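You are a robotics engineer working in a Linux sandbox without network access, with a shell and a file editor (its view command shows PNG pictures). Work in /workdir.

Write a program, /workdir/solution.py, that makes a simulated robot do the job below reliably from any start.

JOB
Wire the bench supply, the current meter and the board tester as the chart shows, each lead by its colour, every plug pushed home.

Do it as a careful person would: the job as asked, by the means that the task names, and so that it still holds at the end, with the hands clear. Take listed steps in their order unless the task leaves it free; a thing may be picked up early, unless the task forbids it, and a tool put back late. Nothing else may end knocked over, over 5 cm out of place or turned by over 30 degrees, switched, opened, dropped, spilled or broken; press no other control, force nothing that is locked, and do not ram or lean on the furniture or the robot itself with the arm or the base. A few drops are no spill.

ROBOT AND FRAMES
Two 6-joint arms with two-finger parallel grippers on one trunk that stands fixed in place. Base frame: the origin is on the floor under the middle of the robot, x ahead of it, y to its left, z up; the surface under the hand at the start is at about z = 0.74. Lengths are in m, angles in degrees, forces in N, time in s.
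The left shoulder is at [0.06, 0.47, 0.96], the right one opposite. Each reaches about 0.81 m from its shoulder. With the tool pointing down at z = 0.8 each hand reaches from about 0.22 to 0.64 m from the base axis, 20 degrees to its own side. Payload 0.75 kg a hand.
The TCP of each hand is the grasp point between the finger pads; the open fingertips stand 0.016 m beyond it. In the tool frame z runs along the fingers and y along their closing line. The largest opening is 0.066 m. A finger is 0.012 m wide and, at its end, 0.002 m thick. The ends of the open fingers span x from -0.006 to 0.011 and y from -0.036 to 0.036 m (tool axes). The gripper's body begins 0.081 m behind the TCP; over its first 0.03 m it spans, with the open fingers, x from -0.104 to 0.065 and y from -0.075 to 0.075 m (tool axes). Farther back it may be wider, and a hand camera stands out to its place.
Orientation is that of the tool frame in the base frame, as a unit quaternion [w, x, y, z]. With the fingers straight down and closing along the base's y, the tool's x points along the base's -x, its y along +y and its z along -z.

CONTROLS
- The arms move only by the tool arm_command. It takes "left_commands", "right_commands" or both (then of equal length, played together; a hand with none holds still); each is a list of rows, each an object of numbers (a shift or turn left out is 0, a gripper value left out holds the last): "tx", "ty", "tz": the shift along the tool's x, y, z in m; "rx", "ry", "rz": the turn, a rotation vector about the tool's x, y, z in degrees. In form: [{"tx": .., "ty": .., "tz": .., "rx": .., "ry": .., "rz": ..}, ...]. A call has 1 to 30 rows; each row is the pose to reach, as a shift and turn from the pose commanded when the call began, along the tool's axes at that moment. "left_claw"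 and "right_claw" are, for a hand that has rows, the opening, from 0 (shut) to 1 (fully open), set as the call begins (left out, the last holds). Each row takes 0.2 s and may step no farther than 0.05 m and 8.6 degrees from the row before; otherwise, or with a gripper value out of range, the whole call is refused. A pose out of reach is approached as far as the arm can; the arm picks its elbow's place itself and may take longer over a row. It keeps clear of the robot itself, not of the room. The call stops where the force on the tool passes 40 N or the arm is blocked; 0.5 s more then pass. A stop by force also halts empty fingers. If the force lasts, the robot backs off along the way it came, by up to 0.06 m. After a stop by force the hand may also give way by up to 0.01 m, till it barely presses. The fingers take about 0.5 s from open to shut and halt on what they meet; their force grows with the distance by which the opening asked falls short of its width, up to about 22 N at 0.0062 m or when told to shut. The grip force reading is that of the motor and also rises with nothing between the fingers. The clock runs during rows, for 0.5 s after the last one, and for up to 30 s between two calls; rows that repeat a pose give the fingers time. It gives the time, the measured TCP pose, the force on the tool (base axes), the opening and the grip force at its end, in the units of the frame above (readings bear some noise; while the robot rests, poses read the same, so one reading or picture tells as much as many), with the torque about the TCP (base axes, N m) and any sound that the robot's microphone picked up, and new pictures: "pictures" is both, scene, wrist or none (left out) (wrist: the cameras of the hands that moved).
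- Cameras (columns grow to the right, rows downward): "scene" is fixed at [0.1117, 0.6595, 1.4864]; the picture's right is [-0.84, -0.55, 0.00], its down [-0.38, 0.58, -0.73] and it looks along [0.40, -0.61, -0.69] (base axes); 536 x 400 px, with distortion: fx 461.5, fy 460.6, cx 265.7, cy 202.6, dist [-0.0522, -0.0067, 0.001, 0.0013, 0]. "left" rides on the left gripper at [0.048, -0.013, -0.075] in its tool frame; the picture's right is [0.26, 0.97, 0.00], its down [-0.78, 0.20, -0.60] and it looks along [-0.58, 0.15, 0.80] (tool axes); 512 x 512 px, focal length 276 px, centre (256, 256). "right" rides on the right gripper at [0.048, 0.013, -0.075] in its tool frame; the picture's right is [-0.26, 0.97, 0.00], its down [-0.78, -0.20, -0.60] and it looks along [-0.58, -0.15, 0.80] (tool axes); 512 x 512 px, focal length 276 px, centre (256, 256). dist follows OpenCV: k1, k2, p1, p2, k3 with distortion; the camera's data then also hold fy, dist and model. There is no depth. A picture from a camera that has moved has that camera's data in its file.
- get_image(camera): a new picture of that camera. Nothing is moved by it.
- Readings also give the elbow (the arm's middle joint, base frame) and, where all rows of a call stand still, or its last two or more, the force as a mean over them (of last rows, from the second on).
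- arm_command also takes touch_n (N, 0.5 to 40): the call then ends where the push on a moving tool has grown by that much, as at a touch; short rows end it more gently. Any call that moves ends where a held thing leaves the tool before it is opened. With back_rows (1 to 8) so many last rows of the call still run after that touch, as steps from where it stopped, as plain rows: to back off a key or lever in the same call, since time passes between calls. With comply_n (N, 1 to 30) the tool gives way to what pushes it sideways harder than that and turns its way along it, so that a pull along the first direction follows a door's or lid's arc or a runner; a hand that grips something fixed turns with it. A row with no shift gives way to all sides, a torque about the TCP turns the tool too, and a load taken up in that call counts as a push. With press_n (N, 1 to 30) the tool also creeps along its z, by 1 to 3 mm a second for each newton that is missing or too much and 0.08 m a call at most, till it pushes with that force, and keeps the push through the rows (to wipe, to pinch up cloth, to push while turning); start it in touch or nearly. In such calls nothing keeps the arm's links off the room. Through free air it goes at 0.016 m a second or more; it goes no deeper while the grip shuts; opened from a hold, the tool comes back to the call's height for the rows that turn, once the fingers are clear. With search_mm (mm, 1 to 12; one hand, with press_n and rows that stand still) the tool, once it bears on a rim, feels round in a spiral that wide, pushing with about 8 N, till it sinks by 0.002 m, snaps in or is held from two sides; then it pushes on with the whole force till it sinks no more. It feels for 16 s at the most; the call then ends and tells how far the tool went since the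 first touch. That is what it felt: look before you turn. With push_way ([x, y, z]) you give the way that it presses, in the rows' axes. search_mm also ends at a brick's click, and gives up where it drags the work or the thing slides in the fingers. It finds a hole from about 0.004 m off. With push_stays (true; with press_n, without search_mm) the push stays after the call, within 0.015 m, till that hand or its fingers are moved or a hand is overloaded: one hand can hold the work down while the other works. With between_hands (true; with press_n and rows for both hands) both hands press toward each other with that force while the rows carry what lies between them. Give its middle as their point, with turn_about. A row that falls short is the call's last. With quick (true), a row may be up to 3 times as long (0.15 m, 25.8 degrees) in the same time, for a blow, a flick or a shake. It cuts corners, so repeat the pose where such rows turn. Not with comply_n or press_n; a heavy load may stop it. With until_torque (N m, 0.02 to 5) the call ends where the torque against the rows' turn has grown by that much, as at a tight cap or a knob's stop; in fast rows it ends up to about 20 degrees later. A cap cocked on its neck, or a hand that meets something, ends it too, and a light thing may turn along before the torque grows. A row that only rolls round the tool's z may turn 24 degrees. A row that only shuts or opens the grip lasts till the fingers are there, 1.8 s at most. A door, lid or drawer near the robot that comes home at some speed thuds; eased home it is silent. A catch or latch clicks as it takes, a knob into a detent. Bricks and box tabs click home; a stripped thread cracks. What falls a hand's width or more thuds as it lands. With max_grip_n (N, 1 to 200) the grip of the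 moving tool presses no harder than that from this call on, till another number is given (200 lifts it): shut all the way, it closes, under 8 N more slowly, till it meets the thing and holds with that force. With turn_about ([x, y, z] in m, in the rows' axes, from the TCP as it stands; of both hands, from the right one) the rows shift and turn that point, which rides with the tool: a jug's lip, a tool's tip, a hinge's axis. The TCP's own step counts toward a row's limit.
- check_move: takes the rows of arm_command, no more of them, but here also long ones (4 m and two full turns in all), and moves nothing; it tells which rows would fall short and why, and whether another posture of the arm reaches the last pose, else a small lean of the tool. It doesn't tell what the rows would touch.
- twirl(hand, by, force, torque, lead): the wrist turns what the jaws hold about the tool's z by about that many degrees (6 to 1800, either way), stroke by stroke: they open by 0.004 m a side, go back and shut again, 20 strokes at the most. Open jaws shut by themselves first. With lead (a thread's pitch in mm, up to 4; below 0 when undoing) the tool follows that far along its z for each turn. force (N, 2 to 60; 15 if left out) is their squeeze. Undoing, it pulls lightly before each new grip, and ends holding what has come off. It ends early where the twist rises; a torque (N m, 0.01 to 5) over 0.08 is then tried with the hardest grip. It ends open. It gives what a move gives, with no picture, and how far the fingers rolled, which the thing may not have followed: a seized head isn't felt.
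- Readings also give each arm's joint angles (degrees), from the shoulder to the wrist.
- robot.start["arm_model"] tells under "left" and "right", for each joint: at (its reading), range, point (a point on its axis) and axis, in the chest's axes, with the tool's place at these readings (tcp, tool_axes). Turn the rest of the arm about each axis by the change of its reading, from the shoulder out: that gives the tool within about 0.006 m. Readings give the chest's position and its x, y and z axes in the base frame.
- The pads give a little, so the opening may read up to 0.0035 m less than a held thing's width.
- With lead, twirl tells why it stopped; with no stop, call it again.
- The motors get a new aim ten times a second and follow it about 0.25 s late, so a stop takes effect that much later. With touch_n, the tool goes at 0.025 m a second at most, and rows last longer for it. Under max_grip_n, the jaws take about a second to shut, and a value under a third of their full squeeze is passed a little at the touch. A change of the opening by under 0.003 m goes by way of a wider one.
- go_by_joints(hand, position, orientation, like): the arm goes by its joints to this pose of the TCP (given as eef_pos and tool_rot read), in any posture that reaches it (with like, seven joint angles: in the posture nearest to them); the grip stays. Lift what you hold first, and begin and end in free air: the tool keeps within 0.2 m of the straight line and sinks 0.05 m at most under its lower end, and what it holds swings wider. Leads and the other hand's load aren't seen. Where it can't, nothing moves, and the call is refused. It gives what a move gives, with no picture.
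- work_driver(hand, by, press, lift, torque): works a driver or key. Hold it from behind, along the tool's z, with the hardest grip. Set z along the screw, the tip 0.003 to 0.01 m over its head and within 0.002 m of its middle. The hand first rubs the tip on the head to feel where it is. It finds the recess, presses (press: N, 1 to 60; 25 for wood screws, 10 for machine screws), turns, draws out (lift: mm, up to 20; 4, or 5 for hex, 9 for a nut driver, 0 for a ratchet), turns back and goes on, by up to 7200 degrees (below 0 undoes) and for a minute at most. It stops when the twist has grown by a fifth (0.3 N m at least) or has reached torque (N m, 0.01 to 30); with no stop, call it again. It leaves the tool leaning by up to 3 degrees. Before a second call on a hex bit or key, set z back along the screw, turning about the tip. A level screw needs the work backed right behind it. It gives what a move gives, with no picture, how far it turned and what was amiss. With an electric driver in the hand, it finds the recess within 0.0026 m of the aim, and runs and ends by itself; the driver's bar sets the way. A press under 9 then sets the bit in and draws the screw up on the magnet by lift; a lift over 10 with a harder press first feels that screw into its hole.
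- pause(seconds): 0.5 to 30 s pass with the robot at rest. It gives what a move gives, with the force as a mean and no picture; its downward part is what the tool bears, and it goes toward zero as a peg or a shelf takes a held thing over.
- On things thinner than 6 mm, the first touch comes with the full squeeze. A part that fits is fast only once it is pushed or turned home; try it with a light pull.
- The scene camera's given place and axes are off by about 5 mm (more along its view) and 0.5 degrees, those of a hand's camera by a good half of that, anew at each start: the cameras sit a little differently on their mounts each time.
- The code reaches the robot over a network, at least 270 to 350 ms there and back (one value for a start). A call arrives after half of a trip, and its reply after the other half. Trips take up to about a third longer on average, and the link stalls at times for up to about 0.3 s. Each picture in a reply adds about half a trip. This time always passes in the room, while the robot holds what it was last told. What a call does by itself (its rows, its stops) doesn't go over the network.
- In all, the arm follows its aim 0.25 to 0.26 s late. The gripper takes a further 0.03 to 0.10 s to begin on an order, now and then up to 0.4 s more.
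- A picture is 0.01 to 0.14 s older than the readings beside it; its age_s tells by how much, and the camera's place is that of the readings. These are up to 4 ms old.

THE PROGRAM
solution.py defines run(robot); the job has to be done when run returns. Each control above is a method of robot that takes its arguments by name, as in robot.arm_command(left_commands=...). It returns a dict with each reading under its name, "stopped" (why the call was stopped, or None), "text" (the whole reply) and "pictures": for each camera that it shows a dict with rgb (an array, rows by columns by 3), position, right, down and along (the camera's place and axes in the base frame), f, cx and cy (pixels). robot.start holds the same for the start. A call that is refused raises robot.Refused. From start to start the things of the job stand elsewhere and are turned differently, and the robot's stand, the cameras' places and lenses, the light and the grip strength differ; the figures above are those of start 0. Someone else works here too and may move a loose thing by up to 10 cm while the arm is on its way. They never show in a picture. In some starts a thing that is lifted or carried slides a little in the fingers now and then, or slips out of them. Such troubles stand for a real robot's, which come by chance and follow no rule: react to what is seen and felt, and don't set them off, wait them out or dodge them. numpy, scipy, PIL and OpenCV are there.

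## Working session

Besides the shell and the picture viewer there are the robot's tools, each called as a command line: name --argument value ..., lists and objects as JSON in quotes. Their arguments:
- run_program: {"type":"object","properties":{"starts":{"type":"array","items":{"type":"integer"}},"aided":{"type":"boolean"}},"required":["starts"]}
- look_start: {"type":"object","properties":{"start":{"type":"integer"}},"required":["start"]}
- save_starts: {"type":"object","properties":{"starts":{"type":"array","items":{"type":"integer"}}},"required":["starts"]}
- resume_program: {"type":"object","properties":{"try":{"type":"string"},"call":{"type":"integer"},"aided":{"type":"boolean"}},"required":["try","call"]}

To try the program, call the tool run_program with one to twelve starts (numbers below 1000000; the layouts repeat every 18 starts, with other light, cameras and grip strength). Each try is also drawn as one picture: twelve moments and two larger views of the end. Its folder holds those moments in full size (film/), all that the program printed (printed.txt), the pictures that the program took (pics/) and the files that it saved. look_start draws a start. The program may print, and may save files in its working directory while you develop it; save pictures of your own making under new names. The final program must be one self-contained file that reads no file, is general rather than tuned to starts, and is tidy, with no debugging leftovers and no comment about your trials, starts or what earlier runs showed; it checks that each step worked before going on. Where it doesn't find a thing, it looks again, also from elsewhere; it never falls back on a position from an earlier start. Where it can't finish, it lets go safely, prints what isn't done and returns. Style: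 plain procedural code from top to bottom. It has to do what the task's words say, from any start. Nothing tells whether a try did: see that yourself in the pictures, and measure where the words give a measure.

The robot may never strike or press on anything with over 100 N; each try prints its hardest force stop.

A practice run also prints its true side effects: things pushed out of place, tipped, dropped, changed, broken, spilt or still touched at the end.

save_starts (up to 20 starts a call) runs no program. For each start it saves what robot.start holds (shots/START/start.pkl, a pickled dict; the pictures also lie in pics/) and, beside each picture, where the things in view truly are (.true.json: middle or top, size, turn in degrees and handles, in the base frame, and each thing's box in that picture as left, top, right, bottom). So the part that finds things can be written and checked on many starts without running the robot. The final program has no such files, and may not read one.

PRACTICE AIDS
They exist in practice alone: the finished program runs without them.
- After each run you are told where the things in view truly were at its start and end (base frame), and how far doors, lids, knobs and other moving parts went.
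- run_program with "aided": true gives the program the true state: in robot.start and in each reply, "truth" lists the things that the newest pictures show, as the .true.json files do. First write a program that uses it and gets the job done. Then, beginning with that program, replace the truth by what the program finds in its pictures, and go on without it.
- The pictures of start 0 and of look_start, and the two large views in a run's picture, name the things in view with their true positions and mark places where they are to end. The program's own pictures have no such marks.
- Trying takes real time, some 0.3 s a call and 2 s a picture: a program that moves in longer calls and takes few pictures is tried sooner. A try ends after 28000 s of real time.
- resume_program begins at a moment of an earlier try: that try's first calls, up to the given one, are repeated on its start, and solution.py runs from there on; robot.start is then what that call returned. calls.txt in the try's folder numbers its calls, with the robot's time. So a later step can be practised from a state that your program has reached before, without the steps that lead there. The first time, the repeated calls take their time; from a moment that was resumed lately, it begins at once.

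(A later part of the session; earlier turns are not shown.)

```bash
cd /workdir && cat parts/80_work.py
```

```text
# ---------------------------------------------------------------- picking up and putting down

def look_again(job, plan, lead, plug):
    """Hovers over the place where a plug was seen and gives its pose now, or None where it is gone."""
    view = look_from(job, plan.hand, hover_pose(plug, plan.grip), approach_gap(lead), 0.002)
    found = find_plugs(job, view, lead, expected=plug) if view else []
    best = max(found, key=lambda fit: fit.sureness - 3 * apart(fit.pose, plug), default=None)
    return best.pose if best and apart(best.pose, plug) < 0.12 else None


def holding(job, hand, lead):
    return -4 * MM < gap_now(job, hand) - plug_size(lead)[1] < 1.5 * MM


def load_of(job, hand, lead):
    return [place(job.arms[hand].held, part) for part in plug_parts(lead)]


def let_go(job, hand, lead):
    """Opens the fingers a little and draws them away from the plug."""
    set_gap(job, hand, approach_gap(lead) + 2 * MM)
    job.arms[hand].held = None
    position, axes = pose_now(job, hand)
    upward = UP - axes[2, 1] * axes[:, 1]
    go(job, hand, (position + 0.032 * upward - 0.012 * axes[:, 2], axes), stride=0.02)


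def close_on(job, hand, lead, plug, grip):
    """Shuts the fingers on a plug and notes its pose in the tool's frame; tells whether they hold it."""
    if not (set_gap(job, hand, 0.0) and holding(job, hand, lead)):
        return False
    position = compose(invert(plug), pose_now(job, hand))[0] @ grip_frame(grip) * (1, 0, 1)
    job.arms[hand].held = invert((position, grip_frame(grip).T @ grip[1]))
    return True


def pick_up(job, hand, lead, plug, grip):
    """Comes down on a plug that the hand hovers over, looks once more, grips and lifts it."""
    above = over_plug(plug, grip, 0.016)
    if not (go(job, hand, above, stride=0.015) and settle(job, hand, above[0], 0.8 * MM)):
        return False
    view = look(job, hand)
    fit = fit_plug(lead, view, camera_of(job, view), plug, (3, 2, 1, 1, 2, 4), ((0, 0),), lead == "white")
    plug = np.r_[fit.pose[0][:2], plug[0][2]], about_z(heading(fit.pose[1]) - heading(plug[1])) @ plug[1]
    return (fit.share > 0.4 and go(job, hand, over_plug(plug, grip, -2 * MM), stride=0.006)
            and close_on(job, hand, lead, plug, grip)
            and go(job, hand, hover_pose(plug, grip), stride=0.02) and holding(job, hand, lead))


def carry(job, hand, lead, pose, rise, picture=False):
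    """Takes the held plug over this tool pose and lowers it there; tells whether it is still held."""
    return (travel(job, hand, raised(pose, rise), load=load_of(job, hand, lead))
            and go(job, hand, pose, picture=picture, stride=0.015) and holding(job, hand, lead))


def measure_held(job, hand, lead):
    """Finds the plug's pose in the fingers with the hand camera; tells whether it could be made out."""
    arm, view = job.arms[hand], look(job, hand)
    fine_starts = [(rise, tilt) for rise in (0, -1, 1) for tilt in range(-12, 13, 4)]
    for spread, starts, enough in (
            ((1.5, 0.5, 1, 2, 10, 1.5), [(0, tilt) for tilt in (0, -10, 10)], 0.7),
            ((4, 0.5, 3, 5, 25, 2), [(along, tilt) for along in (0, -6, 6) for tilt in (0, -15, 15, -35, 35)], 0.5)):
        fit = fit_plug(lead, view, arm.mount, arm.held, spread, starts, lead == "white", PINCH, fine_starts)
        if fit.share > enough and fit.count > 30:
            arm.held = fit.pose
            return True
    return False


def nudge(job, lead, plug, backward):
    """Draws the fingertips across a plug: one on its edge tips over, one in a tight place comes out of it.

    Gives the pose at which it should lie then, or None where the fingers cannot get at it.
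    """
    middle, yaw = place(plug, MIDDLE) * (1, 1, 0), heading(plug[1]) % 180 - 90
    height, stroke = (11.5 * MM, 12 * MM) if on_edge(plug) else (2 * MM, 45 * MM)
    way = about_z(yaw)[:, 0] * (1 if (middle[0] < 0.33) != (backward and on_edge(plug)) else -1)
    for run_up in np.array([20, 16, 13, 10, 7, 4, 1]) * MM:
        for hand in sorted(HANDS, key=lambda hand: -SIDE[hand] * middle[1]):
            for pitch in (10, 25, -10, -25):
                axes = tool_axes(yaw, pitch)
                start = middle - run_up * way - axes @ FINGER[0][:2].mean(axis=0), axes
                start = raised(start, job.table + height - lowest(start, finger_parts(NUDGE_GAP)))
                end = start[0] + (run_up + stroke) * way, axes
                stops = [raised(start, 0.04), start, end, raised(end, 0.04)]
                if all(feasible(job, hand, stop, NUDGE_GAP, 1 * MM) for stop in stops):
                    use(job, hand)
                    if travel(job, hand, stops[0], NUDGE_GAP):
                        for stop in stops[1:]:
                            go(job, hand, stop, stride=0.008)
                    return level(job, lead, (plug[0] + stroke * way, plug[1]))
    return None


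def tow(job, lead, plug):
    """Pulls a plug into the open by its cable; gives the pose at which it should lie then, or None."""
    pull = np.array([np.clip(0.33 - plug[0][0], -0.07, 0.07), 0, 0])
    for back in np.arange(0.03, 0.1, 0.01):
        stub = shifted(level(job, lead, plug), (-back, 0, 0))
        for hand in sorted(HANDS, key=lambda hand: -SIDE[hand] * stub[0][1]):
            for grip in [grip_pose(lead, pitch, roll) for roll in (0, -12, 12) for pitch in (15, 30, 45, 0)]:
                goal = stub[0] + pull, stub[1]
                if all(can_grip(job, hand, lead, pose, grip, 0.002) for pose in (stub, goal)):
                    use(job, hand)
                    if travel(job, hand, hover_pose(stub, grip), approach_gap(lead)):
                        if go(job, hand, over_plug(stub, grip, -2 * MM), stride=0.008) and set_gap(job, hand, 0.0):
                            go(job, hand, over_plug(goal, grip, 6 * MM), stride=0.008)
                        let_go(job, hand, lead)
                    return level(job, lead, (plug[0] + pull, plug[1]))
    return None


def outward(socket):
    """1 for a lead's left socket, -1 for its right one."""
    return 1 if socket == sockets_of(socket[0])[0] else -1


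def apron_edge(job):
    """The loops of the plugged leads come to rest between this x and the instruments."""
    return min(box[0][0] for box in job.boxes.values()) - APRON


def spots_before(job, socket, near):
    """Costs and poses for a plug on the table between y = near and its socket, within reach of its other end."""
    lead, front = socket[0], socket_pose(job, *socket)[0]
    anchors = [socket_pose(job, *other)[0] for other in sockets_of(lead) if other != socket and other in job.filled]
    return [(8 * abs(y - front[1]) + 6 * abs(y - near) + 8 * abs(x - front[0] + 0.11),
             level(job, lead, (np.array([x, y, 0]), about_z(yaw * outward(socket)))))
            for x in front[0] - np.arange(0.08, 0.21, 0.015)
            for y in np.arange(min(near, front[1]) - 0.08, max(near, front[1]) + 0.08, 0.02)
            if all(np.hypot(*(anchor[:2] - (x, y))) < np.linalg.norm(anchor - front) + 0.05 for anchor in anchors)
            for yaw in (0, 30, 60, 85)]


def spots_aside(job, socket, near):
    """Costs and poses for a plug off the apron, best a little outward of y = near, which keeps its lead straight."""
    side, edge = outward(socket), apron_edge(job)
    return [(50 * abs(step - 0.025) + 10 * abs(edge - 0.03 - x),
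             level(job, socket[0], (np.array([x, near + side * step, 0]), about_z(90 * side))))
            for x in np.arange(edge - 0.01, 0.215, -0.006) for step in np.arange(-0.05, 0.1, 0.015)]


def crowding(job, plug):
    """How much already lies where this plug and the fingers beside it would be."""
    footprint = np.array([(x, y, 0) for x in range(-40, 17, 2) for y in range(-16, 17, 2)]) * MM
    cells = np.round((place(plug, footprint)[:, :2] - AREA_CORNER) / MM).astype(int)
    clutter = job.clutter[tuple(np.clip(cells, 0, np.subtract(AREA_CELLS, 1)).T)].mean()
    return clutter + sum(max(0, 0.5 - apart(plug, other) / 0.1) for poses in job.lying.values() for other in poses)


def laying_pose(job, hand, lead, plug):
    """The tool's pose that lays the held plug on the table at this pose, or None where it cannot go there."""
    held = job.arms[hand].held
    fingers, parts = invert(held)[1][:, 2], load_of(job, hand, lead) + finger_parts(gap_now(job, hand))
    for roll in (0, -9, 9, -18, 18):
        axes = tool_axes(heading(plug[1]), np.clip(np.degrees(np.arctan2(fingers[0], -fingers[2])), -10, 45), roll)
        pose = place(plug, MIDDLE) - axes @ place(held, MIDDLE), axes
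        pose = raised(pose, job.table + 1 * MM - lowest(pose, parts))
        if all(feasible(job, hand, raised(pose, rise), approach_gap(lead), 0.012) for rise in (0, 0.06)):
            return pose
    return None


def put_down(job, hand, socket, spots, origin=None):
    """Lays the held plug on the best of these spots; where its cable holds it back, at its origin or just below."""
    lead, options = socket[0], []
    for cost, plug in sorted(((cost + 25 * crowding(job, plug), plug) for cost, plug in spots), key=lambda s: s[0]):
        if len(options) < 15 and laying_pose(job, hand, lead, plug):
            plan = direct_grip(job, socket, plug)
            options.append((cost + (plan.cost / 2 if plan else 15), plug))
    for plug in (min(options, key=lambda option: option[0], default=(0, origin))[1], origin, None):
        plug = plug or level(job, lead, compose(pose_now(job, hand), job.arms[hand].held))
        pose = holding(job, hand, lead) and laying_pose(job, hand, lead, plug)
        if pose and carry(job, hand, lead, pose, 0.06):
            job.lying[lead].append(plug)
            break
    let_go(job, hand, lead)


def take(job, socket, direct, wary):
    """Finds the loose plug that is meant for this socket and picks it up, trying anew after each mishap.

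    With direct, it prefers a grip that can push the plug home. With wary, it takes a shallow one where a deep one
    might pinch another cable. Gives the plan that worked, or None.
    """
    lead, missed, surveys, hemmed, askew = socket[0], 0, 0, False, False
    lost = len(job.lying[lead]) < len(open_sockets(job, lead))
    for attempt in range(14):
        if lost and surveys < 3:
            survey(job, [lead], [lead])
            surveys, lost = surveys + 1, False
        lying = job.lying[lead]
        if not lying:
            return None
        lying.sort(key=lambda pose: pose[0][1] * outward(socket))
        believed, shallow = lying.pop(), hemmed != (missed % 3 == 2)
        plan = not on_edge(believed) and (direct and not shallow and direct_grip(job, socket, believed)
                                          or lifting_grip(job, socket, believed, shallow))
        if plan:
            plug = look_again(job, plan, lead, believed)
        else:
            plug = attempt < 8 and nudge(job, lead, believed, attempt % 4 > 1) or tow(job, lead, believed)
        if not plug:
            job.mistaken.append((lead, believed))
            lost = True
            continue
        lost = any(apart(pose, plug) < 0.02 for pose in lying)
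        lying[:] = [pose for pose in lying if apart(pose, plug) > 0.02] + [plug]
        askew = not (askew or leans_alike(plug, believed))
        moved = apart(plug, believed) > 0.015 or plug[1][:, 0] @ believed[1][:, 0] < 0.8
        if lost or moved or askew or on_edge(plug) or not plan:
            continue
        if wary and cable_beside(job, look(job, plan.hand), lead, plug):
            wary, hemmed = False, True
            continue
        if can_grip(job, plan.hand, lead, plug, plan.grip, 0.002):
            if pick_up(job, plan.hand, lead, plug, plan.grip):
                plan.origin = lying.pop()
                return plan
            let_go(job, plan.hand, lead)
        missed += 1
    return None


# ---------------------------------------------------------------- pushing home

def push_lead(hand, joints, force):
    """By how much the aim of each joint must lead it for the tool to push with this force."""
    points, axes, pose = arm_chain(hand, joints)
    return np.degrees(np.cross(axes, pose[0] - points) @ force / STIFFNESS)


def push(job, hand, socket, home, run_up=()):
    """Moves the held plug along its socket's axis toward the tool pose home; gives how deep its tip got.

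    The joints are soft and stick, so the run-up keeps them all moving one way and corrects their aim
    at each of its stops. The force then grows only as the tip gets in, till the plug snaps home or stalls.
    """
    arm, length, way = job.arms[hand], plug_size(socket[0])[0], socket_pose(job, *socket)[1][:, 0]
    tip, snaps = place(arm.held, np.array([length, 0, 0])), job.snaps

    def lag(depth):
        return place(home, tip) + (depth - length) * way - place(pose_now(job, hand), tip)

    def on_axis(depth):
        return joints_for(arm, (home[0] + (depth - length) * way, home[1]))

    def correction(shift):
        now = joints_now(job, hand)
        return with_position(hand, now, forward(hand, now)[0] + shift) - now

    down, up = slack(hand, on_axis(0))
    lead, trim = np.where(on_axis(0) > on_axis(-5 * MM), up, down), np.zeros(6)
    for depth in run_up:
        if not send(job, hand, [on_axis(depth) + lead + trim] * 2):
            return -way @ lag(0)
        trim = np.clip(trim + 0.6 * correction(lag(depth)), -0.5, 0.5)
    depth, force, stalls = -way @ lag(0), 0.0, 0
    for _ in range(25):
        goal, snapped = on_axis(depth + 2.5 * MM), job.snaps > snaps
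        aim = goal + lead + trim + push_lead(hand, goal, force * way) + 0.5 * correction(lag(0)[2] * UP)
        if not send(job, hand, [aim] * 2):
            break
        gain, depth = -way @ lag(0) - depth, -way @ lag(0)
        give = np.linalg.norm(forward(hand, goal + push_lead(hand, goal, 16 * way))[0] - forward(hand, goal)[0]) / 16
        most = min(np.interp(depth, (1 * MM, 3 * MM, 6 * MM), (2.5, 7, 16)), LONGEST_LEAD / give)
        stalls = stalls + 1 if gain < 0.3 * MM and force >= most - 0.5 else 0
        if snapped or stalls == 2 or depth > length + 4 * MM:
            break
        force = float(np.clip(force + 1.5 * (2 - gain / MM), 0, most))
    if arm.aim_known:
        now = joints_now(job, hand)
        send(job, hand, list(np.linspace(arm.aim, now + np.mean(slack(hand, now), axis=0), 6)[1:]))
    if job.snaps > snaps:
        job.snapped.add(socket)
    return depth


def insert(job, hand, socket):
    """Carries the held plug to its socket and pushes it in; tells whether it sticks there."""
    lead, arm = socket[0], job.arms[hand]
    length, axis = plug_size(lead)[0], socket_pose(job, *socket)

    def lined_up(back):
        option = insertion_roll(job, hand, socket, invert(arm.held))
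        return option and line_up(job, socket, option[1], invert(arm.held), back)

    if not (lined_up(0) and carry(job, hand, lead, lined_up(0.09), 0.02, picture=True)
            and measure_held(job, hand, lead)):
        return False
    for offset in np.array([(0, 0, 0), (0, 0, 0.7), (0, 0, -0.7)]) * MM:
        if not (lined_up(0) and go(job, hand, lined_up(length + 0.024), picture=True, stride=0.015)
                and holding(job, hand, lead)):
            return False
        measure_held(job, hand, lead)
        learn_from(job, look(job, hand))
        home = lined_up(0)
        if not home:
            return False
        push(job, hand, socket, (home[0] + offset, home[1]), np.array([-13, -8.5, -4.5, -1.5]) * MM)
        if socket in job.snapped or not holding(job, hand, lead):
            return socket in job.snapped
        measure_held(job, hand, lead)
        seat = compose(invert(axis), compose(pose_now(job, hand), arm.held))
        if seat[0][0] + length > 5 * MM and np.linalg.norm(seat[0][1:]) < 2.5 * MM:
            return True
        position, axes = pose_now(job, hand)
        go(job, hand, (position - 0.025 * axis[1][:, 0], axes), stride=0.01)
    return False


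# ---------------------------------------------------------------- checking

def fit_seated(job, view, socket):
    """The fit of a plug that sticks in this socket or hangs from its mouth; its pose is counted from home."""
    lead, name = socket
    camera, outline, tip = camera_of(job, view), front_outline(name), np.array([plug_size(lead)[0], 0, 0])
    front = fit_pose([view], [camera], job.boxes[name], lambda *_: outline, (0.7, 0.7, 0.4, 0.1, 0.1, 0.2), (3, 2, 2))
    home = shifted(front.pose, [0, BOXES[name][2][lead], 0])
    fit = fit_plug(lead, view, camera, home, (8, 0.4, 0.3, 2 if lead == "white" else 15, 2, 2),
                   [(-back, 0) for back in (0, 3, 6, 9, 12)], pivot=np.zeros(3))
    if fit.share < 0.5:
        hanging = fit_plug(lead, view, camera, shifted(compose(home, ((2 * MM, 0, 0), about_y(-20))), -tip),
                           (3, 1, 1, 10, 15, 10), [(0, tilt) for tilt in (-20, -10, 0, 10)], pivot=tip)
        fit = hanging if hanging.share > 0.55 else fit
    fit.pose = compose(invert(home), fit.pose)
    return fit


def inspect(job, hand, socket):
    """The pose, counted from home, of the plug that sticks in this socket, or None where none is seen."""
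    fits = []
    for yaw, pitch in ((-40, 15), (0, 20), (40, 20), (-40, 25), (-60, 30), (0, 35)):
        if len(fits) < 3 and all(fit.share < 0.55 for fit in fits):
            pose = compose(socket_pose(job, *socket), (MIDDLE, tool_axes(yaw * SIDE[hand], pitch)))
            view = look_from(job, hand, shifted(pose, [-0.008, 0, -0.062]), 0.04)
            fits += [fit_seated(job, view, socket)] if view else []
    best = max(fits, key=lambda fit: fit.share * (fit.count > 30), default=None)
    return best.pose if best and best.count > 30 and best.share > 0.42 else None


def grip_seated(job, hand, socket, seat):
    """Takes a fresh, deep grip on the plug that sticks in this socket; tells whether the fingers hold it."""
    lead, droop = socket[0], np.degrees(np.arcsin(seat[1][2, 0]))
    plug = compose(socket_pose(job, *socket), (seat[0], about_z(heading(seat[1])) @ about_y(-droop)))
    for roll in (0,) if lead == "white" else (0, -10, 10, -20, 20):
        for pitch in (30, 35, 40, 45):
            grip = grip_pose(lead, pitch - droop, roll, 0.011)
            pose = over_plug(plug, grip, 0, 2 * MM)
            above = raised(shifted(pose, (0, 0, -0.012)), 0.025)
            if all(feasible(job, hand, stop, approach_gap(lead), 0.001, socket) for stop in (pose, above)):
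                return (travel(job, hand, above, approach_gap(lead)) and go(job, hand, pose, stride=0.012)
                        and settle(job, hand, pose[0], 1 * MM) and close_on(job, hand, lead, plug, grip))
    return False


def able_hands(job, socket):
    """The hand that is best placed to push a plug into this socket, and the other one if it can do that too."""
    options = {hand: insertion_roll(job, hand, socket, grip_pose(socket[0], 30)) for hand in HANDS}
    best, other = sorted(HANDS, key=lambda hand: (options[hand] or (100,))[0]
                         - SIDE[hand] * socket_pose(job, *socket)[0][1])
    return [best, other] if options[other] else [best]


def make_fast(job, hand, socket):
    """Looks at a socket: a plug short of home is pushed on, one that hangs askew is taken out and laid down.

    Tells whether the plug was found home, with nothing to do.
    """
    lead, length = socket[0], plug_size(socket[0])[0]
    job.home.discard(socket)
    other = next((other for other in able_hands(job, socket) if other != hand), hand)
    for attempt, hand in enumerate((hand, hand, other, other)):
        seat = inspect(job, hand, socket)
        if not seat:
            job.filled.discard(socket)
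            job.snapped.discard(socket)
            break
        job.filled.add(socket)
        back, way = -seat[0][0], socket_pose(job, *socket)[1][:, 0]
        if back < 1 * MM and (socket in job.snapped or attempt > 0):
            job.home.add(socket)
            job.snapped.add(socket)
            return attempt == 0
        if grip_seated(job, hand, socket, seat):
            position, axes = pose_now(job, hand)
            if seat[1][0, 0] < np.cos(np.radians(8)) or back > length - 2 * MM:
                job.filled.discard(socket)
                job.snapped.discard(socket)
                go(job, hand, (position - 0.05 * way, axes), stride=0.01)
                put_down(job, hand, socket, spots_before(job, socket, position[1]))
                break
            push(job, hand, socket, (position + back * way, axes))
        let_go(job, hand, lead)
    return False


# ---------------------------------------------------------------- the job

def clear_apron(job, lead):
    """Moves a loose lead away from the instruments, where the loop of another one would come to trap it."""
    moved = False
    for socket in sockets_of(lead) if len(open_sockets(job, lead)) == 2 else ():
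        plugs = sorted(job.lying[lead], key=lambda pose: pose[0][1] * outward(socket))
        if plugs and place(plugs[-1], MIDDLE)[0] > apron_edge(job) + 0.01:
            plan, moved = take(job, socket, False, True), True
            if plan:
                put_down(job, plan.hand, socket, spots_aside(job, socket, plan.origin[0][1]), plan.origin)
    if moved:
        survey(job, list(PLUGS), [])


def plug_in(job, socket):
    """Brings a loose plug of this socket's lead home; one that is gripped awkwardly is first laid down anew."""
    lead = socket[0]
    for attempt in range(7):
        plan = socket not in job.filled and take(job, socket, True, attempt < 2)
        if not plan:
            return
        hand = plan.hand
        if not (plan.direct and insert(job, hand, socket)) and holding(job, hand, lead):
            put_down(job, hand, socket, spots_before(job, socket, pose_now(job, hand)[0][1]), plan.origin)
            continue
        let_go(job, hand, lead)
        if socket in job.snapped:
            job.filled.add(socket)
        else:
            make_fast(job, hand, socket)


def wire(job):
    """Plugs in the leads, from the nearest to the instruments to the farthest, then checks every socket."""
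    survey(job, list(PLUGS), list(PLUGS))
    leads = sorted(PLUGS, key=lambda lead: -np.mean([pose[0][0] for pose in job.lying[lead]] or [0]))
    sockets = sorted((socket for lead in leads for socket in sockets_of(lead)),
                     key=lambda socket: socket_pose(job, *socket)[0][1])
    for _ in range(4):
        for rank, lead in enumerate(leads):
            if open_sockets(job, lead):
                for later in reversed(leads[rank + 1:]):
                    clear_apron(job, later)
                for socket in sorted(sockets_of(lead), key=lambda socket: socket[1] != "supply"):
                    plug_in(job, socket)
                survey(job, list(PLUGS), leads[rank + 1:rank + 2])
        if all([make_fast(job, able_hands(job, socket)[0], socket) for socket in sockets]):
            return


def run(robot):
    job = new_job(robot)
    for hand in HANDS:
        park(job, hand)
    unsure = [hand for hand in HANDS if not learn_arm(job, hand)]
    if all(learn_arm(job, hand) for hand in unsure):
        wire(job)
    else:
        print("The three instruments could not all be made out.")
    park(job, job.busy)
    undone = [" at the ".join(socket) for lead in PLUGS for socket in sockets_of(lead) if socket not in job.home]
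    print("Not plugged home: " + ", ".join(undone) if undone else "All five leads are plugged home.")
```

```bash
cd /workdir && cat parts/10_head.py parts/60_plugs.py
```

```text
"""Wires the current meter, the bench supply and the board tester with their five leads.

The hand cameras first find the three instrument fronts, which also serve to calibrate both arms.
Each plug is then looked for, gripped, measured in the fingers, pushed into its socket and checked.
Lengths are in metres and angles in degrees unless a name or a comment says otherwise.
"""
from types import SimpleNamespace

import cv2
import numpy as np
from scipy.optimize import least_squares
from scipy.spatial.transform import Rotation

MM = 0.001
HANDS = ("left", "right")
SIDE = {"left": 1, "right": -1}
UP = np.array([0.0, 0.0, 1.0])
GREY = np.ones(3) / np.sqrt(3)

# The instruments: case colour, width of the dark panel, and each socket's lead colour and place
# (to the left of the panel's middle). The chart joins the two sockets of each colour.
BOXES = {
    "meter": ((190, 155, 50), 134 * MM, {"blue": 45 * MM, "red": 0.0, "yellow": -45 * MM}),
    "supply": ((130, 136, 139), 184 * MM, {"blue": 68 * MM, "red": 24 * MM, "black": -20 * MM, "white": -66 * MM}),
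    "tester": ((62, 90, 126), 134 * MM, {"yellow": 45 * MM, "black": 0.0, "white": -45 * MM}),
}
NEAR_BOXES = {"left": ("meter", "supply"), "right": ("tester", "supply")}
PAINT = {"blue": (60, 110, 200), "red": (205, 60, 55), "yellow": (230, 200, 50), "black": (50, 50, 52),
         "white": (205, 205, 200)}
SOCKET_HEIGHT = 44 * MM
PANEL_TOP, PANEL_BOTTOM = 23.9 * MM, -17.8 * MM
RING_RADIUS = 10.6 * MM
PLATE_HALF = (10.4 * MM, 6.45 * MM)

# A plug's metal, body and boot as cross-sections in mm: place along the plug, half width, half height and
# corner cut. x points to the tip and is zero at the shoulder, which meets the panel when the plug is home.
BOOT = [(-28, 3.5, 3.5, 2), (-38, 2.25, 2.25, 1.3)]
ROUND_BODY = [(0, 5.1, 5.1, 3), (-0.8, 5.9, 5.9, 3.45), (-24.8, 5.9, 5.9, 3.45), (-27.8, 4.5, 4.5, 2.6)]
FLAT_BODY = [(0, 6.8, 3.2, 1.1), (-1.1, 7.9, 4.3, 1.1), (-26.6, 7.9, 4.3, 1.1), (-27.7, 6.8, 3.2, 1.1)]
BANANA = [[(16, 0.8, 0.8, 0.5), (14, 2, 2, 1.2), (0, 2, 2, 1.2)], ROUND_BODY, BOOT]
BARREL = [[(10, 1.2, 1.2, 0.7), (7.8, 2.7, 2.7, 1.6), (0, 2.7, 2.7, 1.6)], ROUND_BODY, BOOT]
USB = [[(9, 5.3, 1.1, 0.4), (7.1, 6.5, 2, 0.5), (0, 6.5, 2, 0.5)], FLAT_BODY, BOOT]
PLUGS = {"black": BANANA, "red": BANANA, "white": USB, "blue": BARREL, "yellow": BANANA}
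MIDDLE = np.array([-14 * MM, 0, 0])
PINCH = np.array([-11 * MM, 0, 0])
# The colour step from the surroundings into a plug; zero stands for any step.
TINT = {"red": (1.3, -0.65, -0.65), "yellow": (0.7, 0.4, -1.1), "blue": (-1.0, -0.2, 1.2),
        "black": (-0.35, -0.35, -0.35), "white": (0, 0, 0)}

# How far from the panels the loop of a plugged lead may come to lie.
APRON = 0.16

OPEN_GAP, NUDGE_GAP = 66 * MM, 14 * MM
# How hard the joints pull toward their aim, in N m a radian, and how far the aim may lead the tool.
STIFFNESS = np.array([66.0, 265.0, 227.0, 57.0, 100.0, 100.0])
LONGEST_LEAD = 0.065

# One finger as convex parts in the tool frame; y is measured outward from its pad.
FINGER = [np.array(part) * MM for part in (
    [(7.8, 0, 16.2), (-1.6, 0, 16.2), (-25.5, 6.6, -49.8), (8.2, 1.9, 16.2), (18.5, 24, -34.8), (-1.6, 2, 16.2),
     (-14, 26, -45), (16, 7, -35)],
    [(x, y, z) for x, z in ((17, -35), (22, -40), (25, -46), (24.5, -53), (19, -60), (-25, -50), (-23, -58))
     for y in (6.8, 40)],
    [(x, y, z) for x in (-18, 19) for y in (7.5, 40) for z in (-59, -76)])]
# The rest of the hand, and the robot's own deck, as ranges of x, y and z in mm.
HAND_BLOCKS = [((-25, 25), (-75, 75), (-99, -71)), ((25, 66), (-26, 26), (-111, -66)),
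               ((-104, 25), (-50, 50), (-160, -88))]
DECK = ((-100, 175), (-700, 700), (700, 837))

# Looks at the fronts that calibrate an arm: the instrument (None for the one on the arm's side), how far the tool
# is aside of its middle, back from it and above it, and the tool's heading and pitch.
CLOSE_LOOKS = [("supply", 0.04, 0.12, 0.06, 30, 15), ("supply", 0.05, 0.07, 0.025, 0, 30),
               ("supply", 0, 0.08, 0.03, -45, 30), (None, 0, 0.1, 0.08, -75, 10), (None, 0, 0.06, 0.02, 0, 30),
               (None, 0, 0.07, 0.06, 0, 0), (None, 0, 0.09, 0.05, 55, 20)]

# The part of the table that is searched: its corner and its size in cells of 1 mm.
AREA_CORNER, AREA_CELLS = np.array([0.17, -0.6]), (450, 1200)
# Places over the table to look from (x, y, height, heading); each round is tried only while a plug is missing.
SURVEY_SPOTS = [[(0.25, 0.26, 0.19, 0), (0.25, 0.05, 0.19, 0), (0.25, -0.05, 0.19, 0), (0.25, -0.26, 0.19, 0)],
                [(0.39, y, 0.15, 0) for y in (0.36, 0.2, 0.06, -0.06, -0.2, -0.34)],
                [(0.27, y, 0.16, -90 * np.sign(y)) for y in (0.42, 0.26, 0.1, -0.1, -0.26, -0.42)]]


# ---------------------------------------------------------------- seeing plugs

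def plug_size(lead):
    """The length of the metal, and the body's width and height."""
    metal, body, _ = PLUGS[lead]
    return metal[0][0] * MM, 2 * body[1][1] * MM, 2 * body[1][2] * MM


def plug_parts(lead):
    """Corner points of the metal, the body, the boot and a stub of cable."""
    end = PLUGS[lead][2][-1][0]
    return [np.array([(x, a * y, b * z) for x, w, h, cut in sections for y, z in ((w, h - cut), (w - cut, h))
                      for a in (-1, 1) for b in (-1, 1)]) * MM
            for sections in PLUGS[lead] + [[(end, 2, 2, 1), (end - 8, 2.5, 2.5, 1)]]]


def plug_outline(lead, view, local, metal):
    """The visible silhouette of a plug whose pose in the camera's frame is local, with its metal or without."""
    parts = plug_parts(lead)
    pixels = [project(view, place(local, part)).astype(np.float32) for part in parts]
    hulls = [cv2.convexHull(p, returnPoints=False)[:, 0] for p in pixels]
    spacing = max(0.7 * MM, 1.5 * local[0][2] / view.focal)
    from_behind = invert(local)[0][0] < 0
    rows = []
    for index in (0, 1, 2) if metal else (1, 2):
        corners = parts[index][hulls[index]]
        outline = np.vstack([segment(a, b, spacing, TINT[lead] if index else (0, 0, 0))
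                             for a, b in zip(corners, np.roll(corners, -1, axis=0))
                             if np.linalg.norm(b - a) > 0.3 * spacing] or [np.zeros((0, 9))])
        for other in {0, 1, 2, 3} - {index, 0 if from_behind else None}:
            if (index, other) != (0, 1) or from_behind:
                border = pixels[other][hulls[other]]
                side = np.roll(border, -1, axis=0) - border
                offset = project(view, place(local, outline[:, :3]))[:, None] - border
                inward = (side[:, 0] * offset[..., 1] - side[:, 1] * offset[..., 0]) / np.hypot(*side.T)
                outline = outline[inward.min(axis=1) < -1]
        rows.append(outline)
    return np.vstack(rows)


def fit_plug(lead, view, camera, prior, spread, starts, metal=False, pivot=MIDDLE, fine_starts=()):
    """The best fit of a plug's outline from several starts: shifts along it in mm and tilts about the pivot.

    Fine starts are shifted upward instead, and look for near edges only, which keeps parallel ones apart.
    """
    def outline_of(_, local):
        return plug_outline(lead, view, shifted(local, -pivot), metal) - np.r_[pivot, np.zeros(6)]

    prior = shifted(prior, pivot)
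    scale = view.focal / np.linalg.norm(prior[0] - camera[0]) * MM
    trials = [([along * MM, 0, 0], tilt, (2 + 2 * scale, 2 + scale, 3, 2, 2)) for along, tilt in starts]
    trials += [([0, 0, rise * MM], tilt, (3, 2, 2)) for rise, tilt in fine_starts]
    fits = [fit_pose([view], [camera], compose(prior, (shift, about_y(tilt))), outline_of, spread, reaches, prior)
            for shift, tilt, reaches in trials]
    most = max(fit.count for fit in fits)
    best = max(fits, key=lambda fit: fit.share * min(fit.count, 0.8 * most))
    best.pose = shifted(best.pose, -pivot)
    return best


def top_view(job, view):
    """The picture laid flat on the table at 1 mm a cell, relative to the table's own colour.

    Gives it with the cells that show the table or what lies on it, and the place of cell (0, 0).
    What lies about is noted in the job's map of clutter.
    """
    camera = camera_of(job, view)
    free = (view.clear > 3).astype(np.uint8)
    for corners in obstacles(job)[1:]:
        local = place(invert(camera), corners)
        if local[:, 2].max() > 0.01:
            fill_hull(free, project(view, local), 0)
    first = int(np.clip((camera[0][1] - AREA_CORNER[1]) / MM - 400, 0, AREA_CELLS[1] - 800))
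    origin = AREA_CORNER + (0, first * MM)
    x, y = np.meshgrid(origin[0] + np.arange(AREA_CELLS[0]) * MM, origin[1] + np.arange(800) * MM, indexing="ij")
    points = np.dstack([x, y, np.full_like(x, job.table + 5.5 * MM)])
    local = place(invert(camera), points)
    pixels = project(view, local)
    distance = np.linalg.norm(local, axis=2)
    valid = (sample(free, pixels) > 0) & (camera[0][2] - job.table > 0.4 * distance) & (distance < 0.45)
    image = sample(view.image, pixels) + 4
    if valid.sum() < 500:
        return image, valid & False, origin
    light = image[valid].min(axis=1)
    image /= np.median(image[valid][light >= np.percentile(light, 60)], axis=0)
    clutter = 1 - likeness("table", image, valid) + likeness("white", image, valid)
    job.clutter[:, first:first + 800][valid] = clutter[valid]
    return image, valid, origin


def likeness(lead, image, valid):
    """How much each cell of a top view looks like this lead, or like the bare table, from 0 to 1.

    The white lead has the table's colour: for it, this marks the thin shadow along its edges.
    """
    red, green, blue = np.moveaxis(image, 2, 0)
    most, least = image.max(axis=2), image.min(axis=2)
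    value = np.minimum((least - 0.35) / 0.1, (least / most - 0.7) / 0.1)
    if lead == "red":
        value = ((red - np.maximum(green, blue)) / most - 0.25) / 0.2
    elif lead == "yellow":
        value = ((np.minimum(red, green) - blue) / most - 0.3) / 0.2
    elif lead == "blue":
        value = ((blue - red) / most - 0.25) / 0.2
    elif lead == "black":
        value = np.minimum((0.58 - most) / 0.15, (0.2 - most + least) / 0.08)
    elif lead == "white":
        green = cv2.GaussianBlur(green, (0, 0), 0.7)
        dip = cv2.morphologyEx(green, cv2.MORPH_BLACKHAT, cv2.getStructuringElement(cv2.MORPH_ELLIPSE, (7, 7)))
        plain = cv2.erode(np.uint8(valid & (least > 0.2) & (least > 0.73 * most)), np.ones((5, 5)))
        value = (dip / green - 0.008) / 0.025 * plain
    return np.where(valid, np.clip(value, 0, 1), 0).astype(np.float32)


def shape_tests(lead, image, valid):
    """The cells that may be a plug's middle, and tests: a map, probes in the plug's frame and the mean needed."""
    paint, table = likeness(lead, image, valid), likeness("table", image, valid)
    body = [(x, y) for x in (-23, -18, -13, -8, -4) for y in (-4, 0, 4)]
    if lead == "white":
        rim = cv2.dilate(paint, np.ones((3, 3)))
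        middles = (cv2.blur(table - paint, (9, 9)) > 0.75) & (cv2.blur(paint, (35, 35)) > 0.1)
        return middles, [(table - paint, body, 0.95), (rim, [(x, y) for x in (-23, -14, -5) for y in (-10, 10)], 0.9),
                         (rim, [(x, y) for x in (-35, -41, -47) for y in (-4, 4)], 0.8),
                         (cv2.dilate(rim, np.ones((7, 7))), [(5, -6), (6, 0), (5, 6)], 1),
                         (1 - paint, [(18, -4), (18, 4), (-40, -12), (-40, 12), (-14, -19), (-14, 19)], 0.9)]
    paint = cv2.blur(paint, (2, 2), anchor=(0, 0))
    # Unlike the edge of some larger thing, a plug has the bare table on both sides.
    bare = np.clip((image.min(axis=2) - 0.65) / 0.15, 0, 1) if lead == "black" else table
    bare = cv2.dilate(cv2.blur(np.where(valid, bare, 0.3), (5, 5)), np.ones((11, 11)))
    flanks = [(0.7 + 0.3 * bare, [(x, y) for x in (-28, -20, -12)], 1) for y in (-20, 20)]
    return cv2.blur(paint, (7, 7)) > 0.75, [
        (paint, body, 1), (paint, [(-31, 0), (-35, 0), (-39, 0), (-43, 0)], 0.7),
        (1 - paint, [(7, -4), (7, 4), (9, 0), (13, 0)], 0.9),
        (1 - paint, [(x, y) for x in (-22, -14, -6) for y in (-13, 13)] + [(-37, -8), (-37, 8)], 0.9),
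        (np.where(valid, table, 0.6), [(x, y) for x in (-40, -25, -10, 5) for y in (-19, 19)], 0.7), *flanks]


def plug_guesses(job, lead, image, valid, origin):
    """Rough poses at which a top view shows something with the colour and shape of this lead's plug."""
    middles, tests = shape_tests(lead, image, valid)
    seeds = np.argwhere(middles[::2, ::2]) * 2
    yaws = np.arange(0, 360, 7.5)
    turns = np.array([about_z(yaw)[:2, :2] for yaw in yaws])
    score = np.ones((len(seeds), len(yaws)))
    for values, probes, needed in tests:
        offsets = np.round(np.einsum("yij,pj->ypi", turns, np.add(probes, (14, 0)))).astype(int) + 60
        cells = seeds[:, None, None] + offsets
        mean = np.pad(values, 60)[cells[..., 0], cells[..., 1]].mean(axis=2)
        score *= np.minimum(mean / needed, 0.9 + 0.1 * mean)
        seeds, score = seeds[score.max(axis=1) > 0.5], score[score.max(axis=1) > 0.5]
    guesses = []
    while len(seeds) and score.max() > 0.5 and len(guesses) < 7:
        seed, yaw = np.unravel_index(score.argmax(), score.shape)
        position = np.r_[origin + seeds[seed] * MM, job.table + plug_size(lead)[2] / 2]
        guesses.append((float(score.max()), shifted((position, about_z(yaws[yaw])), -MIDDLE)))
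        alike = np.cos(np.radians(yaws - yaws[yaw])) > 0
        score[np.outer(np.linalg.norm(seeds - seeds[seed], axis=1) < 16, alike)] = 0
    return guesses


def apart(a, b):
    """The distance between the middles of two plugs."""
    return np.linalg.norm(place(a, MIDDLE) - place(b, MIDDLE))


def on_edge(plug):
    """Whether a plug stands on its narrow side, as only the flat one can."""
    return bool(abs(plug[1][2, 1]) > 0.8)


def leans_alike(a, b):
    """Whether two plugs are rolled and tilted much the same, whatever their headings."""
    return bool(a[1][2] @ b[1][2] > np.cos(np.radians(12)))


def level(job, lead, plug, roll=0, droop=0):
    """A pose on the table with this plug's place and heading; it lies flat unless a roll or a droop is given."""
    pose = shifted((place(plug, MIDDLE), about_z(heading(plug[1])) @ about_y(droop) @ turn([roll, 0, 0])), -MIDDLE)
    return raised(pose, job.table - lowest(pose, plug_parts(lead)))


def shading(view, camera, pose):
    """Up to 1 where a white plug at this pose has an even top, a boot of that shade, and metal of another one."""
    def shade(points, rise):
        return sample(view.image, project(view, place(invert(camera), place(pose, np.array(points) * MM) + rise * UP)))

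    top = [(x, 0, y / 2) if on_edge(pose) else (x, y, 0) for x in range(-23, -3, 2) for y in range(-4, 5, 2)]
    body = shade(top, plug_size("white")[1 if on_edge(pose) else 2] / 2).mean(axis=1) + 1
    dark, usual, light = np.percentile(body, (10, 50, 90))
    boot, metal = (np.median(np.abs(np.log((shade([(x, y, 0) for x in span for y in (-1, 0, 1)], 2.5 * MM).mean(axis=1)
                                            + 1) / usual))) for span in (range(-36, -30), range(4, 9)))
    return float(np.clip(1.15 - 1.5 * (1 - dark / light), 0.7, 1) * np.clip(1 + 0.8 * (metal - boot), 0.7, 1))


def lying_fits(job, view, lead, guess, thorough):
    """Pairs of fit and pose for a plug on the table near a guessed pose.

    A stiff cable can hold a plug rolled or nose down; with thorough, that is tried where no flat pose fits well.
    """
    camera, usb = camera_of(job, view), lead == "white"
    starts = [(0, 0, 0)] + usb * [(0, 0, -1.5), (0, 0, 1.5), (90, 0, 0)]
    starts += thorough * [(roll, droop, 0) for roll in [0] + usb * [-35, 35, -65, 65] for droop in (3, 16)]
    fits = []
    for roll, droop, aside in starts:
        prior = level(job, lead, shifted(guess, (0, aside * MM, 0)), roll, droop)
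        fit = fit_plug(lead, view, camera, prior, (4, 4, 1, 6 if usb else 1, 5, 8) if droop else (4, 4, 1, 1, 2, 8),
                       ((0, 0), (-4, 0), (4, 0)), usb)
        if fit.count > 25 and (fit.share > 0.8 or not droop):
            fits.append((fit, fit.pose if droop else level(job, lead, fit.pose, roll)))
            if fit.share > 0.92 and not roll:
                break
    return fits


def find_plugs(job, view, lead, flat=None, expected=None):
    """The plugs of this lead that the picture shows lying on the table, the surest first."""
    guesses, found = plug_guesses(job, lead, *(flat or top_view(job, view))), []
    if expected:
        guesses += [(0.8, expected)] + (lead == "white") * [(0.8, compose(expected, (2 * MIDDLE, about_z(180))))]
    for score, guess in guesses:
        for fit, pose in lying_fits(job, view, lead, guess, bool(expected and apart(guess, expected) < 0.04)):
            sureness = fit.share * score * (shading(view, camera_of(job, view), fit.pose) if lead == "white" else 1)
            sureness -= 0 if leans_alike(pose, expected or guess) else 0.08
            found += [SimpleNamespace(pose=pose, sureness=sureness)] if sureness > 0.48 else []
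    return distinct(found)


def cable_beside(job, view, lead, plug):
    """Whether a cable runs along a plug: beside a lone plug the table only gets lighter, out of its shadow."""
    _, width, height = plug_size(lead)
    lines = np.array([[(x * MM, side * (width / 2 + y * MM), 2 * MM - height / 2) for y in np.arange(2, 10, 0.5)]
                      for side in (-1, 1) for x in range(-19, -4)])
    pixels = project(view, place(compose(invert(camera_of(job, view)), level(job, lead, plug)), lines))
    shade = np.log(sample(view.image, pixels) + 8)
    dips = (np.maximum.accumulate(shade, axis=1) - shade).max(axis=(1, 2))
    dips *= sample(view.clear, pixels).min(axis=1) > 1
    return np.median(dips.reshape(2, -1), axis=1).max() > (0.45 if lead == "white" else 0.13)


def distinct(plugs):
    """The surest sighting of each plug, the surest first."""
    found = []
    for plug in sorted(plugs, key=lambda plug: -plug.sureness):
        if all(apart(plug.pose, other.pose) > 0.02 for other in found):
            found.append(plug)
    return found
```

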